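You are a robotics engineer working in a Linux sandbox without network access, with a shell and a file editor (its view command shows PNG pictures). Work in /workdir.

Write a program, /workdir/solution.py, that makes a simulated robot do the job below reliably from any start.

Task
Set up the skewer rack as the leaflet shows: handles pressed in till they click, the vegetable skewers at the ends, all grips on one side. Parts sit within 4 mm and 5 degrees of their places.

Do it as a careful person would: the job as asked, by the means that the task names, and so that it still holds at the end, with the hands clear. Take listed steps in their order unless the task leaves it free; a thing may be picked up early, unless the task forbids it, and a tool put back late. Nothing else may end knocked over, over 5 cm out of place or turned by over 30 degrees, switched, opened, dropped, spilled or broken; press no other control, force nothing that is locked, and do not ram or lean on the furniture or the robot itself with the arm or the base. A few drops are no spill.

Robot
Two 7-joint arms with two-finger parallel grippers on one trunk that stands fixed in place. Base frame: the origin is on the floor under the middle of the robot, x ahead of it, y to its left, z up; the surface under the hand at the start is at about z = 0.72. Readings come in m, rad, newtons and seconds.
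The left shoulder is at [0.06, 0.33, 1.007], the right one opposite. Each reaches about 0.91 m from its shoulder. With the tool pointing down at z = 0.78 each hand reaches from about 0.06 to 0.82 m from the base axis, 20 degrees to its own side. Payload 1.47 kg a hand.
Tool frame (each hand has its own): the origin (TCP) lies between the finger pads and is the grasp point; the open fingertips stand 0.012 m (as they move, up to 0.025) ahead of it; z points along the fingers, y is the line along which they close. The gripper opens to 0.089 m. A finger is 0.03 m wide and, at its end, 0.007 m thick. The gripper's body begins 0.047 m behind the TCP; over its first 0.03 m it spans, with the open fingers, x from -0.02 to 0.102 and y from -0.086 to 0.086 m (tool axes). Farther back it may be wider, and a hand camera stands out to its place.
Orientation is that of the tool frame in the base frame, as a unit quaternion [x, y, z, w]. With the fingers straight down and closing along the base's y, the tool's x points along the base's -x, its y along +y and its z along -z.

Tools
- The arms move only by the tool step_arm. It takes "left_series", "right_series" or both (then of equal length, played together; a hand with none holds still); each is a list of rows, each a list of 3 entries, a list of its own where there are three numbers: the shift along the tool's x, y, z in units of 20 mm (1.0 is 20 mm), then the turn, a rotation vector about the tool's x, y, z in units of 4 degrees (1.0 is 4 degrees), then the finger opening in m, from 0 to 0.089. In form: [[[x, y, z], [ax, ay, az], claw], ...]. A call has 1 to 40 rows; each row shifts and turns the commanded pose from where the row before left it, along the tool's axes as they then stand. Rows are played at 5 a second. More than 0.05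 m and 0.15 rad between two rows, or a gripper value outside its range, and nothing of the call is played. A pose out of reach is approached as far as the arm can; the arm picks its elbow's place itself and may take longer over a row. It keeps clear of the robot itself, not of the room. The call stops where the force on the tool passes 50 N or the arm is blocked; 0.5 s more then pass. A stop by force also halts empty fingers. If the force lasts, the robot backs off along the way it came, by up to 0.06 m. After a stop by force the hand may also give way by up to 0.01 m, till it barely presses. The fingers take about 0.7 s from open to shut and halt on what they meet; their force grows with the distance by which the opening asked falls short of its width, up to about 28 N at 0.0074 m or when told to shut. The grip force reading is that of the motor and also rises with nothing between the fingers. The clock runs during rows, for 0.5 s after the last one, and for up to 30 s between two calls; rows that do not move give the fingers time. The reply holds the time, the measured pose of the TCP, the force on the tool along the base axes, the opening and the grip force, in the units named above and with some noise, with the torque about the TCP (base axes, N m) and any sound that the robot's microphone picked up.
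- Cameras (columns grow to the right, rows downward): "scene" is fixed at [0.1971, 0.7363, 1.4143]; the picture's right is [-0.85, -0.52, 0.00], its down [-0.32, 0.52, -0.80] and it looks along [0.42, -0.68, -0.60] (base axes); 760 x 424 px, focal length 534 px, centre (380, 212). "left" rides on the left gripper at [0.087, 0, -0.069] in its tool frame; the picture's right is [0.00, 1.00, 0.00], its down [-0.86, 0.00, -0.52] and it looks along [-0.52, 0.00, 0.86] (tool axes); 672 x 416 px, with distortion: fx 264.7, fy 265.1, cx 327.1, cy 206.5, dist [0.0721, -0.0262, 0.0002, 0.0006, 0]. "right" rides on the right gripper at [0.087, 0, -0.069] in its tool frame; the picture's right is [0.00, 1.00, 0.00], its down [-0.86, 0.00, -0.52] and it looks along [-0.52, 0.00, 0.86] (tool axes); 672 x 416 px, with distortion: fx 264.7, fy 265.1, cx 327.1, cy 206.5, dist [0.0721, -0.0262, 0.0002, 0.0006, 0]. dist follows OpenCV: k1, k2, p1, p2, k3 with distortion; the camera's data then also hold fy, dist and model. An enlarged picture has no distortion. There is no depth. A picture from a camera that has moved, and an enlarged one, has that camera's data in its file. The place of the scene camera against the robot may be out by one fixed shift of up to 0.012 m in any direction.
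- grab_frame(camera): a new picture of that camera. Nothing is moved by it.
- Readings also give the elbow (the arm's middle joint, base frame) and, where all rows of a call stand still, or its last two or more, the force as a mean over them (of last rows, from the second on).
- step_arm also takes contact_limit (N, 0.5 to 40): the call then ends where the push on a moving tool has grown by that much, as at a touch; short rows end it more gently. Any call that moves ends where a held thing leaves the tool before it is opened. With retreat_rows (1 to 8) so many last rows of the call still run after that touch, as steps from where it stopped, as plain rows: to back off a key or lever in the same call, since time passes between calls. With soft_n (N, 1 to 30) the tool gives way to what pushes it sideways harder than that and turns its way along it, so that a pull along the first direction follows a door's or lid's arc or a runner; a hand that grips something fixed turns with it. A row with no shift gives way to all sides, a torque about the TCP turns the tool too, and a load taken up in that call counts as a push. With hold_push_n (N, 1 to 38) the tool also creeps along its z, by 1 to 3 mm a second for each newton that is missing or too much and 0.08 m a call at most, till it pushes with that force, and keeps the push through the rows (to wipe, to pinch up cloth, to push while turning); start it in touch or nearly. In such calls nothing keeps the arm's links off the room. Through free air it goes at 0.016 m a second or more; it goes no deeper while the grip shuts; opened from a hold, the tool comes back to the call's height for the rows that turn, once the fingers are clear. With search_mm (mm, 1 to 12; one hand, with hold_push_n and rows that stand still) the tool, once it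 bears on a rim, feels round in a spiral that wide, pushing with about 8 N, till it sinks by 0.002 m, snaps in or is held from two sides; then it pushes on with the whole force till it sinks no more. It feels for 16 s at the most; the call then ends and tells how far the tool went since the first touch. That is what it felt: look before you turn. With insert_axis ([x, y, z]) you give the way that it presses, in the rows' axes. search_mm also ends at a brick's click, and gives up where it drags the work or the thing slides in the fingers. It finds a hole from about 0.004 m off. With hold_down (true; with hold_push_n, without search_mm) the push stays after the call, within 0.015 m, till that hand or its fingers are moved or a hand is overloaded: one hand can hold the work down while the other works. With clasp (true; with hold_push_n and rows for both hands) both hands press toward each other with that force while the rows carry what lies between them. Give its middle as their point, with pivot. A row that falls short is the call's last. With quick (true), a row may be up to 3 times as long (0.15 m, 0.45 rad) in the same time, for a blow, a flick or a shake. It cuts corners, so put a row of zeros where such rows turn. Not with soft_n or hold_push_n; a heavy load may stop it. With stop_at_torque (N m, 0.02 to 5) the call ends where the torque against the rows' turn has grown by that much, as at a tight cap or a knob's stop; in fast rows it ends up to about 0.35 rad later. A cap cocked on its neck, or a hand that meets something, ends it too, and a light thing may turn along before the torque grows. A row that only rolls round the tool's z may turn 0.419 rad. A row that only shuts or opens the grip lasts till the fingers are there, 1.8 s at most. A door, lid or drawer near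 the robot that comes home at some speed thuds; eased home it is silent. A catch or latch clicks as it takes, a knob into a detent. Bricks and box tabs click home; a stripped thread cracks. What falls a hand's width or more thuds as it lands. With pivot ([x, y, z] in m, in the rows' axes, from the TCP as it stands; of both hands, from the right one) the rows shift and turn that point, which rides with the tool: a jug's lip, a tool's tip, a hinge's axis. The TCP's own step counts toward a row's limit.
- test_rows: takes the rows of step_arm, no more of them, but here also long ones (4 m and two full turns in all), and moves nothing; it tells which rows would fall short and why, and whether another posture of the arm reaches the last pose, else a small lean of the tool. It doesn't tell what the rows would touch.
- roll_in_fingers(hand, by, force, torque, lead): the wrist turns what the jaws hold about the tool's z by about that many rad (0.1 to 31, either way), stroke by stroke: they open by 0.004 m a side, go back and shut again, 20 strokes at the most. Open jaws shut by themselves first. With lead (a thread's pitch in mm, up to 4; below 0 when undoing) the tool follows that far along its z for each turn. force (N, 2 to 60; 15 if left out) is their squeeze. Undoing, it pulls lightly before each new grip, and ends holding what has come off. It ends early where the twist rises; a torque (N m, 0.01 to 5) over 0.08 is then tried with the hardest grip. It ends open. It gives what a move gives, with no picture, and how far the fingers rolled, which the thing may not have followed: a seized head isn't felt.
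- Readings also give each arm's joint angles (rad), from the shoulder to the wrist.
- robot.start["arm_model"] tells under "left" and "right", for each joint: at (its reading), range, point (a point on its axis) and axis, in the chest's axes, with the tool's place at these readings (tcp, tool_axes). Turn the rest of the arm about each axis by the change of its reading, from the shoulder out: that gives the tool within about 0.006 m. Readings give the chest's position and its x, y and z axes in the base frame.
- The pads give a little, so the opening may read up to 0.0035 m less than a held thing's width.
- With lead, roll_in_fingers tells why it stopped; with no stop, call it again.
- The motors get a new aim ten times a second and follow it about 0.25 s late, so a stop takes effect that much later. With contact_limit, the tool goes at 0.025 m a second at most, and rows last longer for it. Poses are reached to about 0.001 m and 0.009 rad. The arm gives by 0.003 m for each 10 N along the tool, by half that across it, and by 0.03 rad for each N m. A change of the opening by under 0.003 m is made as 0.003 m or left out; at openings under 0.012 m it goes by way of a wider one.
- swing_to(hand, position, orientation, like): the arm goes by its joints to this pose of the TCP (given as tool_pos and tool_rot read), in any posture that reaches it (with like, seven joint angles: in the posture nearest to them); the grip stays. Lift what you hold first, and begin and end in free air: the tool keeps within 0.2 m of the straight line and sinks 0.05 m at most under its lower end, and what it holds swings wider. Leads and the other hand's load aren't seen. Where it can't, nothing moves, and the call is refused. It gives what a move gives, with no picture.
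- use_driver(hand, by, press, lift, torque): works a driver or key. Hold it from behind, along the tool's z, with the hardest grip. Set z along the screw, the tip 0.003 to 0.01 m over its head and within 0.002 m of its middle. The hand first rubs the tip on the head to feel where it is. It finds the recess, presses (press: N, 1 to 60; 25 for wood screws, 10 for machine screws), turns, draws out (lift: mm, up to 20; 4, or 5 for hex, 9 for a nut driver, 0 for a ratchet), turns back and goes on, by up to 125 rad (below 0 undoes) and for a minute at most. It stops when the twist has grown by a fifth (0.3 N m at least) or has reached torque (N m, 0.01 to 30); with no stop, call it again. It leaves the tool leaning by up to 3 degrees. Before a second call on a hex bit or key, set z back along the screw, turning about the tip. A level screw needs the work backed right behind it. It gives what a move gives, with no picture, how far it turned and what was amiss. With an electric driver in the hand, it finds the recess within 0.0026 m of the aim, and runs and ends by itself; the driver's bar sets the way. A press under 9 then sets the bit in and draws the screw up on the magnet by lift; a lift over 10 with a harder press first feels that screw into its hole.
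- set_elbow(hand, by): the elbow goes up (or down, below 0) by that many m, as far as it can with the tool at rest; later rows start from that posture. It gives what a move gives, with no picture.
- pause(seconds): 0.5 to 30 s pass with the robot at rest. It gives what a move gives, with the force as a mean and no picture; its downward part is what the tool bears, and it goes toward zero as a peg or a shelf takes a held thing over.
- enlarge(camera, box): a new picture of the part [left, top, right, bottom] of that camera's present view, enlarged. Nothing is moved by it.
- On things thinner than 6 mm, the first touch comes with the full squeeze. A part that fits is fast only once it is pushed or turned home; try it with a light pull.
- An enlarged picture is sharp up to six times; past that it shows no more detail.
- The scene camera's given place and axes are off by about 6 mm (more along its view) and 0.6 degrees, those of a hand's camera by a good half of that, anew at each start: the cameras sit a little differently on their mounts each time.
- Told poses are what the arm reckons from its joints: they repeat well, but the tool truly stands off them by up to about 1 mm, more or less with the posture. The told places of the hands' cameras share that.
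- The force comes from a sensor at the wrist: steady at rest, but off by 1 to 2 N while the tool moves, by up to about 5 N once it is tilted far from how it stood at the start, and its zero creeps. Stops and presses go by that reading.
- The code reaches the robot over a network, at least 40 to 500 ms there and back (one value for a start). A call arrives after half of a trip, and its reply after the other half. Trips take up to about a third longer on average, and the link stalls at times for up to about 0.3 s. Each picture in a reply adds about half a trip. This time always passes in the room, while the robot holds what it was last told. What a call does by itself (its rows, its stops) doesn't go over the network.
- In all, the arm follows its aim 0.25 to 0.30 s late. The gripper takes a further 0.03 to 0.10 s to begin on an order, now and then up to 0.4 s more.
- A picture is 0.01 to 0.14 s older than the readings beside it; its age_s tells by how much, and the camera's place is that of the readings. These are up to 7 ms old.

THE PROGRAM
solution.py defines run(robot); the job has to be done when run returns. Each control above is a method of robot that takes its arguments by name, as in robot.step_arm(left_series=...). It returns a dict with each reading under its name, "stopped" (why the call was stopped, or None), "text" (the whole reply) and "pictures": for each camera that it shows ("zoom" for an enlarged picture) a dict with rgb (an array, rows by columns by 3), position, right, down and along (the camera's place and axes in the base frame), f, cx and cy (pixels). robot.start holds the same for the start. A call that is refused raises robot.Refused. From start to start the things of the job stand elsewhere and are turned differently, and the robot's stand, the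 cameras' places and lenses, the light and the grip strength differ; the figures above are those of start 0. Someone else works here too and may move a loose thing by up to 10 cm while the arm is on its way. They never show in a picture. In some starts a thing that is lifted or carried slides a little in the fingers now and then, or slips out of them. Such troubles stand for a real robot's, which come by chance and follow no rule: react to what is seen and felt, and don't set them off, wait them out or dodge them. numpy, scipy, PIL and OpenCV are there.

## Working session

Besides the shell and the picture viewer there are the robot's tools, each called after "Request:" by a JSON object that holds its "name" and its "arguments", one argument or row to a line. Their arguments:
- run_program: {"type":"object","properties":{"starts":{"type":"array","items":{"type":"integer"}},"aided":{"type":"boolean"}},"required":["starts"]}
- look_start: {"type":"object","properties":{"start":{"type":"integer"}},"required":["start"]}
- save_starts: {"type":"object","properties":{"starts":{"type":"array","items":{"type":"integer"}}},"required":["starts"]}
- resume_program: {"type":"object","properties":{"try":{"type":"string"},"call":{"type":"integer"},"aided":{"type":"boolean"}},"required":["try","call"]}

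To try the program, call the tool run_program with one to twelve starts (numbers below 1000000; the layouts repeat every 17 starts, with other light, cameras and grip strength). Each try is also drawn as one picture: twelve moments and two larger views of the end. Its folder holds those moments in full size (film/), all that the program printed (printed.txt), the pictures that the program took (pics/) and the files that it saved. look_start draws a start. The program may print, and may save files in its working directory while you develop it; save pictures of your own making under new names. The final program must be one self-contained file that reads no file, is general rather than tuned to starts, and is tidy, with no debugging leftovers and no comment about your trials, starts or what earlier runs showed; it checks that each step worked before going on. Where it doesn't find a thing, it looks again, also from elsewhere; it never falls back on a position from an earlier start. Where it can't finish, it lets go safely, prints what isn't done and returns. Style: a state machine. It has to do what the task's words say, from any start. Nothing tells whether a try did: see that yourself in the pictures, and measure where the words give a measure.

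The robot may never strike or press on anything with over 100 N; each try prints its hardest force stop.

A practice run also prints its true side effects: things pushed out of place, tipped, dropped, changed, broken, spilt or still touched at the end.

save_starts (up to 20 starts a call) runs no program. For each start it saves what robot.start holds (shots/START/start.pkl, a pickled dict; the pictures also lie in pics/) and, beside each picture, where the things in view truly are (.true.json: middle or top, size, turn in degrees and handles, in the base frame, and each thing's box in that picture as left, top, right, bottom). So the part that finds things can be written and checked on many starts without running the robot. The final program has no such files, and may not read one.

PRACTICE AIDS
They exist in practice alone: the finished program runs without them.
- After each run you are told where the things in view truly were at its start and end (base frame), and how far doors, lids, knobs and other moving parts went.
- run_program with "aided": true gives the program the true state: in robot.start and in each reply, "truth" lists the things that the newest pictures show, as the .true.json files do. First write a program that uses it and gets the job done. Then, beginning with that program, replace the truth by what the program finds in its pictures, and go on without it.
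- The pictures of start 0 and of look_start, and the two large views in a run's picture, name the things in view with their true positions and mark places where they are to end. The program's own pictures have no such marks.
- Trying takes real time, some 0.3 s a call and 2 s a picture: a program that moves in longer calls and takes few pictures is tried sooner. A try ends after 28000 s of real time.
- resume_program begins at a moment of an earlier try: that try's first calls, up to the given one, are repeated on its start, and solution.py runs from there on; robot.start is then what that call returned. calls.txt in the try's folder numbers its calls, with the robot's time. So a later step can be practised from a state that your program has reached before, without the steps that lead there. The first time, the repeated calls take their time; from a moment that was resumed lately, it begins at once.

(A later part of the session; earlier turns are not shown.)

View /workdir/v/a.png

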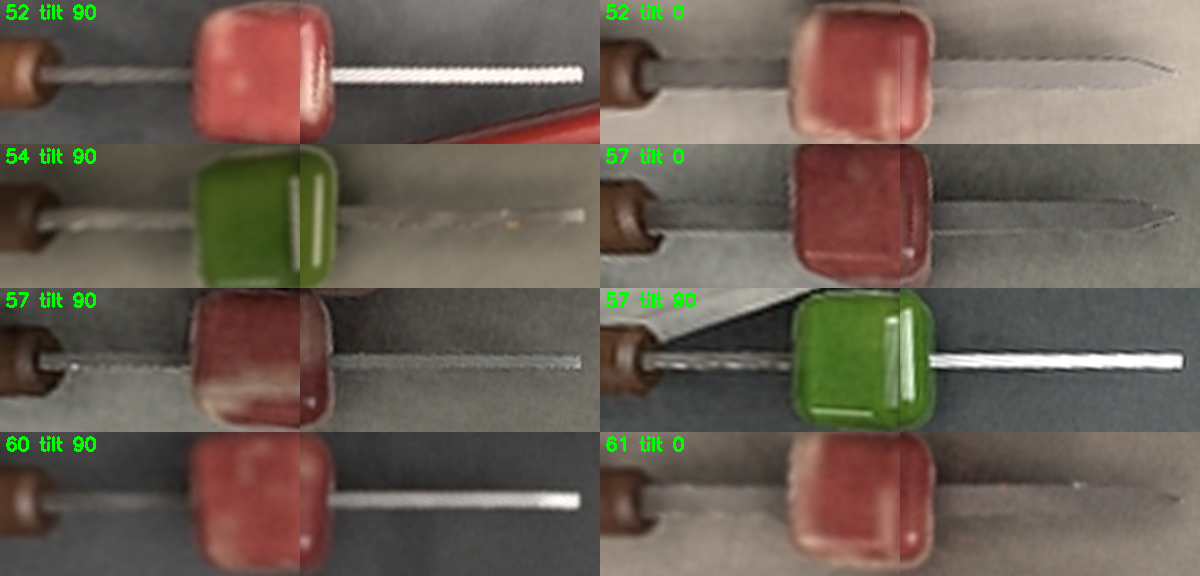

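```bash
cd /workdir; ls; wc -l src/*.py; cat build.sh; cat src/g_job.py
```

```text
build.sh
dev
mont.py
pics
runs
shots
solution.py
src
src_v1
src_v2
src_v3
src_v4
start0
summ.py
v
   90 src/a_geom.py
  186 src/b_arm.py
  255 src/c_dims.py
  215 src/d1_view.py
  131 src/d2_fit.py
   44 src/e2_views.py
  123 src/e_plan.py
  263 src/f_bench.py
  492 src/g_job.py
 1799 total
#!/bin/sh
cd /workdir
cat src/a_geom.py src/b_arm.py src/c_dims.py src/d1_view.py src/d2_fit.py src/e_plan.py src/e2_views.py src/f_bench.py src/g_job.py > /tmp/all.py
python - "$1" <<'P'
import re,sys
s=open('/tmp/all.py').read()
s=re.sub(r'\n+(# -{20})',r'\n\n\n\1',s)
if sys.argv[1]=='dev': s+=open('dev/wrap.py').read()
open('solution.py','w').write(s); compile(s,'solution.py','exec'); print(s.count('\n'),'lines')
P
# -------------------------------------------------------------------------------------- the job

@dataclass(frozen=True)
class Handling:
    name: str
    opening: float       # of the fingers on their way to the part
    release: float       # of the fingers as they let it go
    thickness: float     # what they read while they hold it
    pinch: float         # how far ahead of the TCP they hold it
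    mouth: float         # its height over the seat as it meets the rim
    entered: float       # its height over the seat once it is surely past the rim
    lowest: float        # how low the fingers can take it
    slide: np.ndarray    # how far it may lie off in the fingers
    play: np.ndarray     # how far it may sit off its seat

    def is_between(self, arm):
        """Whether the shut fingers read as they do with the part between them."""
        return abs(arm.width - self.thickness) < max(0.0018, 0.25 * self.thickness)


HANDLING = {
    "pan": Handling("drip pan", 0.024, 0.016, 0.003, 0.014, 0.016, 0.011, 0.005,
                    doubt((3, 0.5, 3), (5, 3, 0.7)), doubt(3.7, (3.5, 2.5, 4))),
    "rail": Handling("rail", 0.024, 0.020, 0.003, 0.010, 0.014, 0.008, -0.003,
                     doubt((3, 0.3, 3), (0.7, 3, 0.3)), doubt(3.7, (7, 2.5, 2))),
    "handle": Handling("handle", 0.038, 0.036, 0.0155, 0.006, 0.013, 0.007, -0.003,
                       doubt((2.5, 0.3, 2), (4, 3, 0.7)), doubt(3.7, 5)),
    **{kind: Handling(f"{kind} skewer", 0.028, 0.023, 0.0107, 0.016, 0.011, 0.008, -0.003,
                      doubt((3, 0.3, 2), (2, 3, 0.7)), doubt((3, 3.7, 5), (20, 3.5, 3))) for kind in SKEWERS}}
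FLAT_HANDLING = {"rail": replace(HANDLING["rail"], opening=0.076, release=0.076, thickness=0.059, pinch=0.015),
                 "handle": replace(HANDLING["handle"], opening=0.018, release=0.024, thickness=0.005, pinch=0.018)}
TIPPED = 28 * DEG        # a skewer that has fallen is let go at this roll, so that its blade tips flat
SAG = 22 * DEG           # how far a skewer may sink in the fingers on its way
STANDBY = 0.09           # how high over its post the watching hand waits for a skewer to pass
HOVER = 0.011            # above the rim, while the cameras measure
EASY_REACH = 0.752       # from the left shoulder to the far handle, seen from above
LONGEST_PULL = 0.044     # on the base
SIDEWAYS_GIVE = 0.00022  # how far to yield for each newton
HEAVIEST = 4.6           # newtons; no part weighs more
PATIENCE = 8             # setbacks for one step of the leaflet


class Job:
    """The state machine. Each state is a method that returns the next one.

    After calibrate, survey and make_room, each part goes through choose, approach, grasp, lift,
    carry, align, insert, press (handles only), let_go and check. A last survey inspects the skewers before
    finish. A setback leads to recover; too many lead to give_up. A part that has fallen goes through
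    seek and reach instead of approach, and through hand_over if it lay on its side.
    """

    def __init__(self, robot):
        self.bench, self.refusal = Bench(robot), robot.Refused
        self.steps = []                 # the kinds and seats of the leaflet, in its order
        self.part = self.worker = self.hold = self.seat = None
        self.tip = 0.0                  # the roll at which the part is to be let go
        self.relay = None               # where the other hand takes the part over, and its hold
        self.held = None                # the pose of the part in the tool's frame, while it is held
        self.misses = []                # the tool's poses at which the part could not be taken
        self.tare = np.zeros(3)
        self.last_seen = None           # where a part got lost
        self.surveyed = False           # whether the rack has been surveyed since it was last touched
        self.setbacks = collections.Counter()
        self.approaches = self.insertions = 0

    def run(self):
        state = self.calibrate
        while state is not None:
            try:
                state = state()
            except (Setback, self.refusal) as trouble:
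                state = self.set_back(f"{state.__name__}: {trouble}")

    def set_back(self, reason):
        print(reason)
        self.setbacks[len(self.todo)] += 1
        return self.recover if self.setbacks[len(self.todo)] <= PATIENCE else self.give_up

    @property
    def todo(self):
        filled = [part.seat for part in self.bench.parts]
        return [(kind, seats) for kind, seats in self.steps if not any(seat is each for seat in seats for each in filled)]

    @property
    def handling(self):
        return (FLAT_HANDLING if self.relay else HANDLING)[self.part.kind]

    def aim(self, height=0.0):
        """The tool's pose that has the held part so high over its seat."""
        return raised(self.bench.base @ self.seat @ pose(roll=self.tip) @ inverse(self.held), height)

    def take(self, held):
        """Notes how the part lies in the fingers, or that they are empty."""
        self.held, self.worker.cargo = held, []
        if held is not None:
            sags = (0, SAG) if self.part.kind in SKEWERS else (0,)
            self.worker.cargo = np.vstack([apply(held @ pose(pitch=sag), self.part.model.corners) for sag in sags])

    def is_holding(self):
        return self.held is not None and self.handling.is_between(self.worker)

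    def keep_hold(self):
        if not self.is_holding():
            raise Setback(f"the {self.handling.name} has left the fingers")

    def sits(self, kind, seat, body):
        """Whether a fitted body shows a part in its seat."""
        return np.all(abs(between(self.bench.base @ seat, body.pose)) < HANDLING[kind].play)

    def calibrate(self):
        for arm in self.bench.arms:
            self.bench.adjust_camera(arm)
        return self.survey

    def survey(self):
        """Measures the base's pose, and whether the skewers and the latest part sit in their seats."""
        bench = self.bench
        if not bench.calibrated:
            arms = bench.arms
        elif self.held is not None:
            arms = [self.worker.other]
        else:
            arms = [bench.right if not self.todo or self.todo[0][0] in SKEWERS else bench.left]
        views = bench.survey(arms)
        self.surveyed = True
        for part in [part for part in bench.parts if part.seat is not None and (part.kind in SKEWERS or part is self.part)]:
            others = [Body(bench.model("base", part), bench.base)]
            body, score = refine(views, part.model, bench.base @ part.seat, 0.8 * HANDLING[part.kind].play, others)
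            if score < FAINT or not self.sits(part.kind, part.seat, body):
                part.seat, part.pose, part.fallen = None, body.pose, True
                return self.set_back(f"survey: the {HANDLING[part.kind].name} is not in its seat")
        if self.held is not None:
            return self.carry
        return self.choose if self.steps else self.make_room

    def make_room(self):
        """Lays out the steps, and draws the base a little closer if its far end is beyond easy reach."""
        bench, arm = self.bench, self.bench.left
        ends = apply(bench.base, [(-HOLE[0], 0, 0), (HOLE[0], 0, 0)])
        excess = np.linalg.norm((ends - arm.shoulder)[:, :2], axis=1).max() - EASY_REACH
        if excess < 0:
            self.steps = leaflet_steps(bench.base, *bench.arms)
            return self.choose
        self.worker, self.surveyed = arm, False
        way = unit((arm.shoulder * (1, 0.45, 1) - bench.base[:3, 3]) * (1, 1, 0))
        hold = bench.base @ min(base_holds(), key=lambda hold: effort(arm, bench.base @ hold)
                                + 3 * abs(np.cross(unit(bench.base[:3, :3] @ hold[:3, 3] * (1, 1, 0)), way)[2]))
        bench.make_way(arm, hold)
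        arm.opening = 0.055
        arm.travel(raised(hold, 0.04))
        if bench.base_has_moved(bench.look(arm)):
            raise Setback("the base is not where it was")
        if arm.feel(hold, 4) and arm.pose[2, 3] > hold[2, 3] + 0.004:
            raise Setback("the fingers met something above the base")
        arm.grip(0)
        self.steps = leaflet_steps(bench.base, *bench.arms)
        arm.nudge(way * min(excess + 0.025, LONGEST_PULL), stride=0.006)
        arm.grip(0.055)
        arm.rise(0.11)
        return self.survey

    def choose(self):
        """Picks the next part, and looks for it if its place is not known."""
        bench, todo = self.bench, self.todo
        if not todo:
            return self.finish if self.surveyed else self.survey
        if bench.holder is None:
            bench.move_holder(bench.locate("holder"))
        kind = todo[0][0]
        spare = [part for part in bench.parts if part.kind == kind and part.seat is None]
        if not spare:
            spare = [Part(kind, frame) for frame in bench.search(kind, sum(wanted == kind for wanted, _ in todo))]
            spare = spare or [Part(kind, pose(*AREAS[FIRST_LOOK[kind]], TABLE), fallen=True)]
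            bench.parts += spare
        if self.part not in spare:
            self.part = min(spare, key=lambda part: (not part.fallen, length(part.pose[:2, 3] - bench.base[:2, 3])))
        self.relay, self.approaches = None, 0
        return self.seek if self.part.fallen else self.approach

    def plan(self):
        """Settles which arm takes the part, how it holds it and which way round it is seated."""
        bench, part, seats, plans = self.bench, self.part, self.todo[0][1], []
        ways, opening = holds(part.kind, part.fallen), HANDLING[part.kind].opening
        rolled = part.fallen and part.kind in SKEWERS and gap(part.model, part.pose, bench.base @ seats[0]) > 0.025
        endings = list(itertools.product(seats, (TIPPED, -TIPPED) if rolled else (0.0,)))
        places = [bench.base @ seat @ pose(roll=tip) for seat, tip in endings]
        around = np.vstack([apply(body.pose, body.model.filling()) for body in bench.fixtures(part) + bench.loose(part)])
        beside_seat = np.vstack([around[:0]] + [body.points() for body in bench.rack()])
        for arm in sorted(bench.arms, key=lambda arm: length(part.pose[:3, 3] - arm.shoulder)):
            if arm.sign * part.pose[1, 3] < -FAR_SIDE:
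                continue
            plans.append((*best_plan(arm, ways, opening, part.pose, places, around, beside_seat, self.misses), arm, None))
            if not part.fallen and np.isfinite(plans[-1][0]):
                break
            if part.fallen and part.kind in FLAT_HANDLING:
                flat = FLAT_HANDLING[part.kind]
                cost, hold, meeting = best_plan(arm, flat_holds(part.kind), flat.opening, part.pose, meeting_places(arm),
                                                around, around[:0], self.misses)
                if np.isfinite(cost):
                    giver = apply(meeting @ hold, hand_model(flat.thickness, with_camera=True).filling(0.004))
                    further, second, place = best_plan(arm.other, ways, opening, meeting, places, giver, beside_seat)
                    plans.append((cost + further + 3, hold, place, arm, (meeting, second)))
        cost, self.hold, place, self.worker, self.relay = min(plans, key=lambda plan: plan[0])
        if not np.isfinite(cost):
            raise Setback(f"no arm can take the {self.handling.name} to its seat")
        self.seat, self.tip = next(ending for ending, each in zip(endings, places) if each is place)

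    def seek(self):
        """Looks for a part that has fallen: where it got lost, and then all over the table."""
        bench, part, seats = self.bench, self.part, self.todo[0][1]
        first = apply(part.pose, part.model.middle) if self.last_seen is None else self.last_seen
        for place in [first, *sorted(ALL_OVER, key=lambda place: length(place - first[:2]))[:9]]:
            body = bench.find_fallen(part, place, seats[0])
            if body is not None:
                part.pose, self.last_seen = body.pose, None
                if part.kind != "handle":
                    part.seat = next((seat for seat in seats if self.sits(part.kind, seat, body)), None)
                return self.reach if part.seat is None else self.survey
        raise Setback(f"the {self.handling.name} is nowhere to be seen")

    def reach(self):
        """Comes down slowly over a part that has fallen."""
        self.plan()
        worker, goal = self.worker, self.part.pose @ self.hold
        self.bench.make_way(worker, goal)
        worker.opening = self.handling.opening
        worker.travel(raised(lead_in(goal), 0.06), slack=0.04)
        if worker.feel(lead_in(goal), 4):
            self.misses.append(goal)
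            raise Setback(f"the hand met something above the {self.handling.name}")
        return self.grasp

    def approach(self):
        """Comes down over the part and looks at it from two heights; begins anew if it has been moved."""
        bench, part, views = self.bench, self.part, []
        self.approaches += 1
        if self.approaches > 4:
            raise Setback(f"the views of the {self.handling.name} do not agree")
        self.plan()
        bench.make_way(self.worker, part.pose @ self.hold)
        self.worker.opening = self.handling.opening
        self.worker.travel(raised(part.pose @ self.hold, 0.11), slack=0.04)
        for height in (0.11, 0.04):
            if views:
                self.worker.go(raised(part.pose @ self.hold, height))
            views.append(bench.look(self.worker, None if height > 0.1 else apply(part.pose, part.model.corners)))
            earlier = part.pose
            bench.track_part(views[-1], part)
            if gap(part.model, earlier, part.pose) > (0.02 if height > 0.1 else 0.008):
                return self.approach
        body = Body(part.model, part.pose, RESTING if part.slot is None else IN_SLOT)
        level = footprint(part.pose) @ LYING[part.kind]
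        if gap(part.model, level, part.pose) < 0.004:
            body = Body(part.model, level, doubt((4, 4, 0.4), (0.2, 0.2, 2)))
        fit(views, [body], bench.fixtures(part))
        part.pose = body.pose
        return self.grasp

    def close_on(self, arm, frame, hold, handling):
        """Feels the way to a hold on a part and shuts the fingers; gives the part's pose in the tool's frame."""
        goal = frame @ hold
        arm.go(lead_in(goal))
        if arm.feel(goal, 4):
            if arm.pose[2, 3] > goal[2, 3] + 0.004:
                raise Setback(f"the fingers met something above the {handling.name}")
            arm.nudge(0.0015 * UP)
        arm.grip(0)
        if not handling.is_between(arm):
            raise Setback(f"the fingers missed the {handling.name}")
        return shifted(inverse(hold), -between(goal, arm.pose)[:3] * (1, 0, 1))

    def grasp(self):
        self.misses.append(self.part.pose @ self.hold)
        self.tare, self.surveyed = self.worker.force, False
        self.take(self.close_on(self.worker, self.part.pose, self.hold, self.handling))
        return self.lift

    def lift(self):
        """Lifts the part a little, and sets it down again if something else comes along."""
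        worker, start = self.worker, self.worker.pose
        self.part.slot = None
        worker.go(raised(start, 0.03), stride=0.015)
        if -self.push()[2] > HEAVIEST:
            worker.go(start, stride=0.005)
            worker.grip(self.handling.release)
            raise Setback(f"something hangs on the {self.handling.name}")
        self.misses, self.insertions = [], 0
        if self.part.fallen:
            self.bench.park(worker)
        return self.carry

    def hand_over(self):
        """Holds the part out, and has the other hand take it the way that it can be seated."""
        bench, part, giver, taker = self.bench, self.part, self.worker, self.worker.other
        (meeting, hold), handling = self.relay, HANDLING[part.kind]
        bench.park(taker)
        giver.travel(meeting @ inverse(self.held), stride=0.03)
        taker.opening, views = handling.opening, []
        try:
            for back in (0.11, 0.05):
                taker.go(giver.pose @ self.held @ hold @ pose(z=-back))
                self.keep_hold()
                views += [bench.look(arm, apply(giver.pose, giver.cargo)) for arm in (giver, taker)]
                pinch = apply(inverse(self.held), self.handling.pinch * Z)
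                body = refine(views, part.model, giver.pose @ self.held, doubt(2.5, 5), pivot=pinch)[0]
                self.take(inverse(giver.pose) @ body.pose)
            held = self.close_on(taker, body.pose, hold, handling)
        except Setback:
            taker.grip(handling.opening)
            taker.go(taker.pose @ pose(z=-0.06), slack=0.04)
            raise
        giver.grip(self.handling.release)
        self.take(None)
        self.worker, self.relay, part.pose = taker, None, footprint(part.pose)
        self.take(held)
        giver.go(giver.pose @ pose(z=-0.08), stride=0.02, slack=0.04)
        bench.park(giver)
        bench.park(taker)
        return self.carry

    def post_watcher(self):
        """Brings the free hand over the post from which its camera sees the seat from the side; gives that post."""
        watcher, place = self.worker.other, self.bench.base @ self.seat
        watcher.opening = WIDE_OPEN
        target = np.r_[apply(place, self.part.model.corners).mean(axis=0)[:2], TABLE + 0.045]
        for post in side_views(watcher, self.aim(), target, place[:3, 0])[:12]:
            standby = raised(post, STANDBY * (self.part.kind in SKEWERS))
            if watcher.can_go(*watcher.route(standby), post):
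                watcher.travel(standby, slack=0.04)
                return post
        raise Setback(f"the {watcher.side} arm finds no place to watch from")

    def carry(self):
        """Takes the part over the rack and, if the base is still there, down to its seat."""
        bench, worker, part = self.bench, self.worker, self.part
        if self.relay:
            return self.hand_over
        post = self.post_watcher()
        self.keep_hold()
        worker.go(*worker.route(self.aim())[:-1], stride=0.03, slack=0.04)
        self.keep_hold()
        view = bench.look(worker.other, apply(bench.base, bench.model("base").corners))
        if not self.surveyed and bench.base_has_moved(view, [Body(part.model, worker.pose @ self.held)]):
            return self.survey
        if worker.feel(self.aim(self.handling.mouth + HOVER), 3):
            worker.go(raised(worker.pose, HOVER))
        if part.kind in SKEWERS:
            worker.other.go(post, slack=0.04)
        return self.align

    def measure(self, part):
        """Fits a part near its seat to new pictures from both hands, and gives its support."""
        bench, others = self.bench, self.bench.rack(without=self.part)
        corners = np.vstack([part.corners(), apply(bench.base @ self.seat, part.model.corners)])
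        margin = np.vstack([corners + offset for offset in 0.025 * np.vstack([np.eye(3), -np.eye(3)])])
        side, top = views = [bench.look(self.worker.other, margin), bench.look(self.worker, margin)]
        side.slip.spread, top.slip.spread = 3 * POSTURE_DOUBT, 1.5 * POSTURE_DOUBT
        rack, base = Body(bench.model("base", self.part), bench.base, SURVEYED), Body(MODELS["base"], bench.base)
        home_in([side], rack, [part])
        if not self.surveyed and (gap(base.model, rack.pose, base.pose) > 0.008 or support([side], rack, [part]) < FAINT):
            raise Setback("the base is not where it was")
        side.shift(rack.pose, base.pose)
        fit(views, [base], [part, *others], (0.002, 0.001), [side.slip, top.slip])
        home_in(views, part, [base, *others])
        fit(views, [base, part], others, (0.0015, 0.001, 0.001), [side.slip, top.slip])
        return support(views, part, [base, *others])

    def align(self):
        """Measures how the part lies in the fingers and brings it right over its seat."""
        worker, handling, model = self.worker, self.handling, self.part.model
        for _ in range(4):
            worker.grip(0)
            self.keep_hold()
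            part = Body(model, worker.pose @ self.held, handling.slide, apply(inverse(self.held), handling.pinch * Z))
            if self.measure(part) < TRACE:
                raise Setback(f"the {handling.name} does not show in the fingers")
            self.take(inverse(worker.pose) @ part.pose)
            goal = self.aim(handling.mouth + HOVER)
            if gap(model, part.pose, goal @ self.held) < 0.005:
                return self.insert
            worker.go(goal)
        raise Setback(f"the {handling.name} does not come to rest over its seat")

    def height(self):
        return self.worker.pose[2, 3] - self.aim()[2, 3]

    def push(self):
        return self.worker.force - self.tare

    def sink(self, depth):
        """Goes down a little, yielding to what pushes sideways; gives the move."""
        offset = np.r_[np.clip(self.push()[:2] * SIDEWAYS_GIVE, -0.002, 0.002), -depth]
        self.worker.nudge(offset)
        return offset

    def insert(self):
        """Lowers the part into its seat by feel; if it lands on the rim, lifts it for another look."""
        worker, handling = self.worker, self.handling
        side_step = 0.0012 * np.array([(0, 0, 0), (0, 0, 0), (0, 1, 0), (0, -1, 0), (1, 0, 0), (-1, 0, 0)])[self.insertions % 6]
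        offset = (self.bench.base @ self.seat)[:3, :3] @ side_step
        start = shifted(self.aim(handling.mouth + 0.004), offset)
        worker.go(start)
        worker.settle(start, apply(self.held, self.part.model.corners[::2]))
        self.tare, worker.clicked, self.surveyed = worker.force, False, False
        if worker.feel(shifted(self.aim(handling.lowest), offset), 2.5, stride=0.002) and self.part.kind == "pan":
            worker.nudge(0.0015 * UP)    # so that the outer finger does not scrape on the base
        for _ in range(7):
            if self.height() < handling.lowest + 0.006 or self.push()[2] > 6:
                break
            self.sink(0.003)
        self.keep_hold()
        if self.height() < handling.entered:
            return self.press if self.part.kind == "handle" else self.let_go
        self.insertions += 1
        worker.go(raised(worker.pose, 0.008), self.aim(handling.mouth + HOVER), stride=0.008)
        if self.insertions % 3 == 0:
            raise Setback(f"the {handling.name} does not enter its seat")
        return self.align

    def press(self):
        """Presses the handle down till it clicks."""
        for _ in range(3):
            moves = []
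            while not self.worker.clicked and self.push()[2] < 41 and len(moves) < 18:
                moves.append(self.sink(0.0035 if self.push()[2] < 35 else 0.002))
            if moves:
                self.worker.nudge(-0.85 * np.sum(moves, axis=0), stride=0.008)
            if self.worker.clicked:
                return self.let_go
        raise Setback("the handle does not click")

    def let_go(self):
        """Opens the fingers and leaves. The click has told that a handle sits, but the base may have shifted."""
        self.worker.grip(self.handling.release)
        self.take(None)
        self.part.seat = self.seat
        if self.part.kind == "handle":
            self.part = None
        self.worker.rise(0.11)
        return self.survey if self.part is None else self.check

    def check(self):
        """Looks whether the part sits in its seat."""
        body = Body(self.part.model, self.bench.base @ self.seat, 0.8 * self.handling.play)
        if self.measure(body) < FAINT or not self.sits(self.part.kind, self.seat, body):
            raise Setback(f"the {self.handling.name} does not seem to sit in its seat")
        self.part = None
        return self.choose

    def recover(self):
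        """Keeps a part that is still held, or else clears the hand; then takes stock of the rack."""
        worker = self.worker
        if self.held is not None and not self.is_holding():
            self.part.fallen, self.last_seen = True, apply(worker.pose @ self.held, self.part.model.middle)
            self.take(None)
        if self.held is not None:
            self.bench.park(worker.other)
        elif worker is not None and worker.pose[2, 3] < CLEAR_HEIGHT + 0.06:
            worker.grip(worker.opening or min(worker.width + 0.016, WIDE_OPEN))
            worker.rise(0.11)
        return self.survey

    def give_up(self):
        """Sets a part that is still held down where it came from, or else right below the hand."""
        worker = self.worker
        for go_back in (True, False):
            try:
                if self.is_holding():
                    if go_back:
                        self.bench.make_way(worker, self.part.pose)
                        worker.travel(raised(self.part.pose @ inverse(self.held), 0.03), stride=0.03)
                    worker.feel(raised(worker.pose, TABLE - worker.pose[2, 3]), 5)
                    worker.grip(self.handling.release)
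                    self.take(None)
                    worker.rise(0.11)
            except (Setback, self.refusal) as trouble:
                print(f"give_up: {trouble}")
        return self.finish

    def finish(self):
        for arm in self.bench.arms:
            try:
                self.bench.park(arm)
            except (Setback, self.refusal) as trouble:
                print(f"finish: {trouble}")
        missing = [HANDLING[kind].name for kind, _ in self.todo] if self.steps else ["all parts"]
        print("Not in place: " + ", ".join(missing) if missing else "The skewer rack is set up.")
        return None


def run(robot):
    Job(robot).run()
```

```bash
cd /workdir; cat src/f_bench.py; cat dev/wrap.py; cat dev/e4.py
```

```text
# ------------------------------------------------------------------------- what is on the table

SKEWERS = ("lamb", "vegetable")
AREAS = {"middle": (0.60, 0.03), "left": (0.68, 0.33), "right": (0.62, -0.29)}
ALL_OVER = list(itertools.product((0.35, 0.55, 0.75), (-0.42, -0.21, 0.0, 0.21, 0.42)))
FAR_SIDE = 0.17                              # a hand that crosses farther would meet the other one
FIRST_LOOK = {"base": "middle", "holder": "left", "pan": "left", "lamb": "right", "vegetable": "right"}
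LYING = collections.defaultdict(pose, {kind: pose(z=0.017) for kind in SKEWERS})
FALLEN = {"pan": ((0, -12, 12), (0, 12, 24), 0.04),      # pitches and rolls in degrees, and the greatest height
          "rail": ((0,), (24, 46, 68, 90, 110), 0.04),
          "handle": ((0, -25, 25), (30, 60, 88, 115), 0.04),
          **{kind: ((0, -8, 8, -16, 16, -25, 25), (0,), 0.07) for kind in SKEWERS}}
CLEAR, FAIR, FAINT = 0.62, 0.45, 0.32        # support for a thing that is surely, probably or possibly there
TRACE = 0.24                                 # support for a thing that the fingers feel
STANDING, FOUND = 0.34, 0.42                 # credit for a fallen part in a slot or seat, and elsewhere
MOUNT_DOUBT = doubt((3, 3, 8), 0.4)
POSTURE_DOUBT = doubt(0.4, 0.08)             # of a camera, between two postures of its arm
ROUGH = doubt((5, 5, 10), (0.6, 0.6, 3))     # of a thing seen by a camera whose mount is not known yet
RESTING = doubt((4, 4, 1.5), (0.5, 0.7, 2))
SURVEYED = doubt(1.5, 0.15)
IN_SLOT = doubt((1.5, 1.2, 0.7), (2, 0.4, 0.7))


@dataclass(eq=False)
class Part:
    kind: str
    pose: np.ndarray
    slot: np.ndarray = None    # its pose in the holder, as long as it stands there
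    seat: np.ndarray = None    # its pose on the base, once it is there
    fallen: bool = False       # whether it may lie anyhow

    @property
    def model(self):
        return MODELS[self.kind]


def apart(first, second):
    """Whether two sightings are of different things."""
    return length(np.subtract(*(apply(thing.pose, thing.model.middle) for thing in (first, second)))) > 0.02


class Bench:
    """What is known of the things on the table, and the ways of looking for them."""

    def __init__(self, robot):
        self.robot = robot
        self.left, self.right = self.arms = Arm(robot, "left"), Arm(robot, "right")
        self.left.other, self.right.other = self.right, self.left
        self.mounts = {arm: Body(None, np.eye(4), MOUNT_DOUBT) for arm in self.arms}
        self.tints = {arm: np.ones(3) for arm in self.arms}    # how each camera shows grey
        self.calibrated = False
        self.base = self.holder = None
        self.parts = [Part(kind, None, slot) for kind, slots in STOWED.items() for slot in slots]

    def rack(self, without=None):
        """The bodies of the parts that sit on the base."""
        return [Body(part.model, self.base @ part.seat) for part in self.parts if part.seat is not None and part is not without]

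    def model(self, kind, without=None):
        """The looks of a thing; the base and the holder with the parts that are on them."""
        if kind not in ("base", "holder"):
            return MODELS[kind]
        model = Model(MODELS[kind].period).include(MODELS[kind], pose())
        for part in self.parts:
            place = part.seat if kind == "base" else part.slot
            if place is not None and part is not without:
                model.include(part.model, place)
                model.period = max(model.period, part.model.period)
        return model

    def fixtures(self, without=None):
        return [Body(self.model("base", without), self.base), Body(self.model("holder", without), self.holder)]

    def loose(self, without=None):
        """The bodies of the parts that lie about."""
        return [Body(part.model, part.pose) for part in self.parts
                if part.slot is None and part.seat is None and part is not without]

    def move_holder(self, frame):
        self.holder = footprint(frame)
        for part in self.parts:
            if part.slot is not None:
                part.pose = self.holder @ part.slot

    def look(self, arm, points=None):
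        """A picture from a hand's camera, enlarged as far as it still shows the points."""
        lens = self.robot.start["pictures"][arm.side]
        size = np.array(lens["rgb"].shape[1::-1])
        low, high = np.zeros(2), size
        if points is not None:
            local = (apply(inverse(arm.pose), points) - CAMERA_PLACE) @ CAMERA_AXES
            pixels = lens["f"] * local[:, :2] / np.maximum(local[:, 2:], 0.03) + (lens["cx"], lens["cy"])
            low, high = np.clip([pixels.min(axis=0) - 22, pixels.max(axis=0) + 22], 0, size)
        half = size / 2 * np.clip(np.max((high - low) / size), 0.25, 1)
        middle = np.clip((low + high) / 2, half, size - half)
        reply = self.robot.enlarge(camera=arm.side, box=np.round([*middle - half, *middle + half]).astype(int).tolist())
        hands = [Body(hand_model(each.width, with_camera=each is not arm), each.pose) for each in self.arms]
        return View(reply["pictures"]["zoom"], self.tints[arm], self.mounts[arm], hands)

    def nearest_arm(self, place):
        return self.left if place[1] > -0.05 else self.right

    def park(self, arm):
        goal = view_from_above(arm, np.array([0.52, arm.sign * 0.38, TABLE]), 0.36, -arm.sign * 90 * DEG)
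        if arm.flipped:
            arm.swing(goal)
        else:
            arm.travel(goal, slack=0.05)

    def make_way(self, arm, goal):
        """Parks the other arm if it is near the place where this one is going, and rights a flipped wrist."""
        other = arm.other
        spans = apply(goal, HAND_OUTLINE)[:, None] - apply(other.pose, np.vstack([HAND_OUTLINE, *other.cargo]))
        if np.linalg.norm(spans[..., :2], axis=2).min() < 0.12 or arm.sign * (other.pose[1, 3] - goal[1, 3]) > 0:
            self.park(other)
        if arm.flipped:
            self.park(arm)

    def look_down(self, arm, target, distance, twist, lean=0.0, points=None):
        goal = view_from_above(arm, target, distance, arm.sign * twist, lean)
        self.make_way(arm, goal)
        arm.opening = WIDE_OPEN
        arm.travel(goal, slack=0.06)
        return self.look(arm, points)

    def adjust_camera(self, arm):
        """Takes a camera's place on the hand from how it sees the fingertips, and its tint from the grey table.

        What lies on the table is redder than that.
        """
        table = np.array(list(itertools.product(np.arange(0.35, 0.8, 0.01), np.arange(-0.3, 0.3, 0.01), [TABLE])))
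        views, colours = [], np.zeros((0, 3))
        for twist in (-30, -60, -90):
            view = self.look_down(arm, np.r_[AREAS[arm.side], TABLE] - 0.1 * X, 0.36, twist * DEG)
            colours = np.vstack([colours, view.colours(table) + 0.01])
            view.told, view.hands = inverse(arm.pose) @ view.told, []
            views.append(view)
        colours /= colours.mean(axis=1, keepdims=True)
        self.tints[arm] = np.median(colours[colours[:, 0] <= np.median(colours[:, 0])], axis=0)
        tips, score = refine(views, MODELS["fingertips"], pose(), doubt(3, 0))
        if score > FAIR:
            lens = views[0].told
            self.mounts[arm] = Body(None, inverse(tips.pose @ lens) @ lens, doubt(0.3, 0.4), apply(inverse(lens), 0.003 * Z))

    def is_loose(self, view, body, kind):
        """Whether a sighting is of its kind rather than of a like one, and not of a part on the base."""
        if kind in SKEWERS and kind != max(SKEWERS, key=lambda name: support([view], Body(MODELS[name], body.pose))):
            return False
        return all(apart(body, other) for other in self.rack() if other.model is body.model)

    def search(self, kind, count=1, around=None, spread=RESTING):
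        """Looks down on one part of the table after another; gives the poses at which the kind is seen."""
        first = AREAS[FIRST_LOOK[kind]] if around is None else tuple(around[:2])
        areas = sorted(set(AREAS.values()) - {first}, key=lambda area: length(np.subtract(area, first)))
        model, others = self.model(kind), [] if kind in ("base", "holder") else self.fixtures()
        loaded = len(model.boxes) > len(MODELS[kind].boxes)
        enough = FAINT + 0.04 if around is not None else FAIR if loaded else CLEAR - 0.07
        for area, twist in [(first, -90), (first, 0), (first, 90)] + [(area, twist) for area in areas for twist in (-90, 0)]:
            arm, target = self.nearest_arm(area), np.r_[area, TABLE]
            if len(arm.cargo) and abs(area[1]) > FAR_SIDE:
                continue
            view, found = self.look_down(arm.other if len(arm.cargo) else arm, target, 0.42, twist * DEG), []
            frames = sweep([view], model, LYING[kind], target, 0.27, count + 3)
            for body, score in sorted((refine([view], model, frame, spread, others) for frame in frames), key=lambda entry: -entry[1]):
                if score > enough and self.is_loose(view, body, kind) and all(apart(body, other) for other in found):
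                    found.append(body)
            if found:
                return [body.pose for body in found[:count]]
        return []

    def locate(self, kind, **options):
        for frame in self.search(kind, **options):
            return frame
        raise Setback(f"no {kind} is to be seen")

    def find_fallen(self, part, place, seat):
        """Looks from three sides, then closer, for a part that may lie anyhow near a place; its body or None."""
        model, (pitches, rolls, top), fixtures = part.model, FALLEN[part.kind], self.fixtures()
        turns = [pose(pitch=pitch * DEG, roll=roll * DEG) for pitch, roll in itertools.product(pitches, rolls)]
        shake = doubt((12, 2, 4), (0, 6, 2)) if part.kind in SKEWERS else doubt(3, (20, 10, 4))
        stowed = [Body(other.model, other.pose) for other in self.parts if other.slot is not None]
        twins = [body for body in stowed + self.rack() + self.loose(without=part)
                 if length(body.model.corners - model.corners) < 0.001]
        homes = [self.base @ seat] + [self.holder @ slot for slot in STOWED.get(part.kind, ())]
        views, frames = [], [part.pose, homes[0]]
        for distance, radius, grain in ((0.33, 0.15, 0.008), (0.27, 0.035, 0.005)):
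            target = np.r_[place[:2], TABLE + 0.025]
            points = target + (radius + length(model.corners[0] - model.middle)) * np.array([X, Y, -X, -Y])
            views += [self.look_down(self.nearest_arm(place), target, distance, twist * DEG, lean * DEG, points)
                      for twist, lean in ((-110, 20), (0, 0), (110, 20))]
            for home in homes if part.kind in STOWED else ():
                body = refine(views, model, home, 1.3 * IN_SLOT, fixtures)[0]
                if credit(views, body, fixtures, twins) > STANDING:
                    return body
            for turn in turns:
                frames += sweep(views[-3:], model, raised(turn, -apply(turn, model.corners)[:, 2].min()), target, radius,
                                25 // len(turns), np.arange(0, top, 1.7 * grain), grain)
            body, score = likeliest(views, model, frames, shake, fixtures, twins)
            place, frames = apply(body.pose, model.middle), [body.pose]
        return body if score > FOUND and self.is_loose(views[-1], body, part.kind) else None

    def track(self, view, kind, frame, spread=RESTING, others=(), enough=FAIR):
        """Where a view shows a thing: where it was, or else somewhere around; None if it is not seen."""
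        model = self.model(kind)
        best, score = refine([view], model, frame, spread, others)
        if score < CLEAR or kind == "pan":
            for found in sweep([view], model, inverse(footprint(frame)) @ frame, apply(frame, model.middle), 0.13, 3):
                body, rival = refine([view], model, turned_like(found, frame, model), np.maximum(spread, RESTING), others)
                if rival > score + (0.01 if kind == "pan" else 0.05) and self.is_loose(view, body, kind):
                    best, score = body, rival
        return best.pose if score > enough and self.is_loose(view, best, kind) else None

    def track_part(self, view, part):
        """Brings a part's pose up to date from a close view."""
        if part.slot is not None:
            found = self.track(view, "holder", self.holder, enough=FAINT)
            if found is None:
                self.holder = None
                raise Setback("the holder is not where it was")
            self.move_holder(found)
            body, score = refine([view], part.model, part.pose, IN_SLOT, self.fixtures(part))
            found = body.pose if score > FAINT else None
        else:
            found = self.track(view, part.kind, part.pose, RESTING, self.fixtures(part))
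        if found is None:
            part.slot, part.fallen = None, True
            if part.kind not in STOWED:
                self.parts.remove(part)
            raise Setback(f"the {part.kind} is not where it was")
        part.pose = found
        self.parts = [other for other in self.parts if other is part or other.kind != part.kind
                      or other.seat is not None or apart(part, other)]

    def base_has_moved(self, view, others=()):
        found = self.track(view, "base", self.base, SURVEYED, others, FAINT)
        return found is None or gap(MODELS["base"], footprint(found), self.base) > 0.007

    def survey(self, arms):
        """Finds the base and views it from three sides with each arm; gives the views.

        The first survey also tells how the cameras sit on the hands.
        """
        spread, views = RESTING if self.calibrated else 1.5 * ROUGH, []
        found = self.locate("base", around=None if self.base is None else self.base[:3, 3], spread=spread)
        found = footprint(found if self.base is None else turned_like(found, self.base, MODELS["base"]))
        base = Body(MODELS["base"], found, doubt((20, 20, 0.3), (0.05, 0.05, 10)))
        self.base = found
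        for arm, (twist, lean) in itertools.product(arms, ((-115, 0), (0, 25), (115, 0))):
            view = self.look_down(arm, raised(found, BASE[2])[:3, 3], 0.27, twist * DEG, lean * DEG, apply(found, self.model("base").corners))
            seen = self.track(view, "base", found, spread, enough=FAINT)
            if seen is None or gap(base.model, seen, found) > 0.04:
                raise Setback("the base is not where it was")
            view.slip.spread = POSTURE_DOUBT
            view.shift(seen, found)
            views.append(view)
        mounts = [] if self.calibrated else list(self.mounts.values())
        fit(views, [base], self.rack(), (0.003, 0.003, 0.002, 0.001, 0.001), [*mounts, *(view.slip for view in views)])
        if any(length(view.slip.departure() / POSTURE_DOUBT) > 8 for view in views) or support(views, base, self.rack()) < FAIR:
            for mount in mounts:
                mount.pose = mount.guess
            raise Setback("the views of the base do not agree")
        self.base, self.calibrated = footprint(base.pose), True
        return views


# ---- development wrapper
import pickle, time, traceback, sys, contextlib, os
cv2.setNumThreads(1)
np.set_printoptions(precision=1, suppress=True, linewidth=220)
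_NAMES={'base':'rack base','pan':'drip pan','rail':'notched rail','handle':'rack handle','lamb':'lamb skewer','vegetable':'vegetable skewer','holder':'rail holder'}
_C={'base':[0,0,.011],'pan':[0,0,.013],'rail':[0,0,.03],'handle':[0,0,.038],'lamb':[.091,0,0],'vegetable':[.091,0,0],'holder':[0,0,.01]}
class _Tap:
    def __init__(s,r): s._r=r; s.start=r.start; s.Refused=r.Refused; s.calls=[]; s.t=0; s.truth=[]; s.rep=None
    def __getattr__(s,n):
        def f(**k):
            rep=getattr(s._r,n)(**k); s.rep=rep; s.t=rep.get('t',s.t); s.calls.append((n,k,{a:b for a,b in rep.items() if a not in('pictures','truth')}))
            if rep.get('heard') and rep['heard']!='snap': print('      heard',rep['heard'],'t',s.t)
            if rep.get('stopped') and 'as was asked' not in rep['stopped']: print('      STOPPED',rep['stopped'],'t',s.t,'call',len(s.calls),[rep[a+'_tool_pos'] for a in('left','right') if a+'_series' in k])
            return rep
        return f
def _off(tap,kind,P,truth=None):
    c=[(length(apply(P,_C[kind])-t['centre']),i,t) for i,t in enumerate(tap.truth if truth is None else truth) if _NAMES[kind] in t['name']]
    if not c: return 'no truth'
    t=min(c)[2]; y=t['yaw']*DEG+(np.pi/2 if kind in('handle','lamb','vegetable') else 0)
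    return 'err %s yaw %.1f tilt %.1f/%s'%((apply(P,_C[kind])-t['centre'])@P[:3,:3]*1e3,np.degrees(near_angle(2*(heading(P)-y))/2),np.degrees(np.arccos(min(1,P[2,2]))),t['tilt'])
def _judge(tap,job):
    if 'truth' not in tap.start or job.bench.base is None: return
    seen={}
    for arm in job.bench.arms:
        try: job.bench.look_down(arm,job.bench.base[:3,3],0.36,0.0); seen.update({(t['name'],tuple(t['centre'])):t for t in tap.truth})
        except Exception as e: print('judge',e)
        job.bench.park(arm)
    T=list(seen.values()); b=[t for t in T if 'rack base' in t['name']][0]; y=heading(job.bench.base); yt=y+near_angle(2*(b['yaw']*DEG-y))/2
    B=pose(*b['centre'][:2],TABLE,np.clip(y,yt-0.5*DEG,yt+0.5*DEG)); out=[]; ok=True
    for kind,seats in job.steps:
        P=B@seats[0]; c=[(length(apply(P,_C[kind])-t['centre']),i,t) for i,t in enumerate(T) if _NAMES[kind] in t['name']]
        if not c: out.append(kind[0]+'?'); ok=False; continue
        d,_,t=min(c); a=np.degrees(near_angle(2*(t['yaw']*DEG+(np.pi/2 if kind in('handle','lamb','vegetable') else 0)-heading(P)))/2)
        ok&=d<0.004 and np.hypot(a,t['tilt'])<5
        out.append('%s%.1f'%(kind[0],d*1e3 if kind not in SKEWERS else np.copysign(d*1e3,(t['centre']-apply(P,_C[kind]))@P[:3,0]))+('/%.0f/%d'%(a,t['tilt']) if abs(a)>1.6 or t['tilt']>1 else ''))
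    print('JUDGE','ok' if ok else 'BAD',' '.join(out))
def run(robot):
    g=globals(); tap=_Tap(robot); log=tap.log=[]; scores=[]
    look0=Bench.look; refine0=refine; measure0=Job.measure; track0=Bench.track; search0=Bench.search; survey0=Bench.survey; sits0=Job.sits
    def look(self,arm,points=None):
        v=look0(self,arm,points); rep=tap.rep; tap.truth=rep.get('truth',[]); P=job.part
        log.append(dict(tag=job.now,side=arm.side,tint=self.tints[arm],cam={k:x for k,x in rep['pictures']['zoom'].items() if k!='rgb'},tools={a.side:(a.pose.copy(),a.width) for a in self.arms},truth=tap.truth,base=self.base,holder=self.holder,
            mounts={a.side:m.pose for a,m in self.mounts.items()},parts=[(p.kind,p.pose,p.slot,p.seat) for p in self.parts],kind=P and P.kind,part=P and P.pose,held=job.held,seat=job.seat,last_seen=job.last_seen,worker=job.worker and job.worker.side,t=tap.t,call=len(tap.calls)))
        return v
    recover0=Job.recover
    def recover1(self):
        if self.held is not None and not self.is_holding() and 'truth' in robot.start:
            tap.pause(seconds=1.0); seen={}
            for cam in ('left','right','scene'):
                rep=tap.grab_frame(camera=cam); log.append(dict(tag='drop',side=cam,cam={k:x for k,x in rep['pictures'][cam].items() if k!='rgb'},truth=rep['truth'],tools={a.side:(a.pose.copy(),a.width) for a in self.bench.arms}))
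                for t in rep['truth']:
                    if _NAMES[self.part.kind] in t['name']: seen[tuple(t['centre'])]=t
            print('    DROP',self.part.kind,'from',np.round(self.part.pose[:3,3],3).tolist(),'tool',self.worker.pose[:3,3].round(3).tolist(),[(t['centre'],t['yaw'],t['tilt']) for t in seen.values()])
        return recover0(self)
    Job.recover=recover1
    def refine1(*a,**k): r=refine0(*a,**k); scores.append(round(float(r[1]),2)); return r
    def track(self,view,kind,*a,**k):
        scores.clear(); P=track0(self,view,kind,*a,**k); print('    #%d track'%(len(log)-1),kind,scores,'NONE' if P is None else _off(tap,kind,P)); return P
    def search(self,kind,*a,**k):
        scores.clear()
        try: r=search0(self,kind,*a,**k)
        except Setback: print('    #%d search'%(len(log)-1),kind,scores,'NONE'); raise
        print('    #%d search'%(len(log)-1),kind,scores,[_off(tap,kind,P) for P in r] or 'NONE'); return r
    fingers0=Bench.adjust_camera
    def fingers(self,arm):
        scores.clear(); fingers0(self,arm); print('    fingers',arm.side,scores,between(np.eye(4),self.mounts[arm].pose)[:3]*1e3,'tint',self.tints[arm]*100)
    Bench.adjust_camera=fingers
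    def survey(self,arms):
        v=survey0(self,arms); print('    surveyed',_off(tap,'base',self.base),'slips',[round(length(x.slip.departure()/POSTURE_DOUBT),1) for x in v],'sup %.2f'%support(v,Body(MODELS['base'],self.base),self.rack())); return v
    likeliest0=likeliest
    def likeliest1(*a):
        t0=time.process_time(); b,s=likeliest0(*a); k=job.part.kind; print('    #%d likeliest %.2f'%(len(log)-3,s),_off(tap,k,b.pose,sum((e['truth'] for e in log[-3:]),[])),'cpu %.0f'%time.process_time()); log[-1]['found']=b.pose; return b,s
    g['likeliest']=likeliest1
    def sits(self,kind,seat,body):
        r=sits0(self,kind,seat,body)
        if self.now=='survey': print('    sits',kind,r,scores[-1:],between(self.bench.base@seat,body.pose)*np.r_[[1e3]*3,[1/DEG]*3],_off(tap,kind,body.pose))
        return r
    def measure(self,part):
        s=measure0(self,part); tr=log[-1]['truth']+log[-2]['truth']
        print('    #%d measure %.2f moved'%(len(log)-2,s),part.departure()*np.r_[[1e3]*3,[1/DEG]*3],_off(tap,self.part.kind,part.pose,tr),'| base',_off(tap,'base',self.bench.base,tr)[:30]); return s
    Bench.look=look; g['refine']=refine1; Job.measure=measure; Bench.track=track; Bench.search=search; Bench.survey=survey; Job.sits=sits
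    for name in 'seek reach hand_over calibrate choose survey make_room approach grasp lift carry align insert press let_go check recover give_up finish'.split()+[n for n in g.get('_MORE',[])]:
        def wrap(f,name=name):
            def state(self):
                self.now=name
                if name not in('choose','align','let_go','check','carry','lift'): print('%s%s t=%.0f call %d'%('' if name in('approach','seek','survey','make_room','finish','recover','give_up') else '  ',name,tap.t,len(tap.calls)),self.part.kind if name in('approach','seek') else '')
                r=f(self); w=self.worker
                if name=='approach' and r.__name__=='grasp': print('    ',w.side,'hold pitch/roll',np.degrees(np.arcsin(self.hold[:2,2])),_off(tap,self.part.kind,self.part.pose))
                if name=='reach': print('    ',w.side,'relay',bool(self.relay),'hold',self.hold[:3,3]*1e3,self.hold[:3,2],'tilt %.0f'%np.degrees(np.arccos(-w.pose[2,2])))
                if name in('grasp','hand_over'): print('     width',w.width)
                if name=='carry' and r.__name__=='survey': print('carry: base moved?')
                if name in('insert','press'): print('     height %.1f'%(self.height()*1e3),'push',self.push(),'->',r.__name__)
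                return r
            state.__name__=name; return state
        setattr(Job,name,wrap(getattr(Job,name)))
    with open('out.txt','w',buffering=1) as fh, contextlib.redirect_stdout(fh):
        job=Job(tap); job.now='start'
        try:
            if '_inject' in g: _inject(job,tap)
            job.run(); job.now='judge'; _judge(tap,job)
        except Exception: traceback.print_exc(file=sys.stdout); print('CRASH',tap.calls[-1][2].get('text','')[:300])
        print('cpu %.0f'%time.process_time())
    pickle.dump(log,open('log.pkl','wb')); pickle.dump(tap.calls,open('calls.pkl','wb'))
import sys,time; sys.path.insert(0,'/workdir/dev')
from w import *
for a in sys.argv[1:]:
    run,s,i=map(int,a.split(':')); t0=time.process_time()
    L=load(run,s); V=[mkview(e) for e in L[i:i+6]]; b=mkbench(L[i]); k=L[i]['kind']; part=[p for p in b.parts if p.kind==k and p.fallen or p.kind==k and p.pose is not None and np.allclose(p.pose,L[i]['part'])][0]
    it=iter(V); b.look_down=lambda *a,**k: next(it)
    body=b.find_fallen(part,L[i]['last_seen'] if L[i]['last_seen'] is not None else apply(part.pose,part.model.middle),L[i]['seat'])
    if body is None: print(a,None); continue
    P=body.pose; t=min((t for e in L[i:i+6] for t in e['truth'] if NAMES[k] in t['name']),key=lambda t:length(apply(P,CEN[k])-t['centre']))
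    print(a,(apply(P,CEN[k])-t['centre'])*1e3,'tilt %.0f/%d'%(np.degrees(np.arccos(P[2,2])),t['tilt']),'credit %.2f'%credit(V,body,b.fixtures(),[]),'cpu %.0f'%(time.process_time()-t0),flush=True)
```

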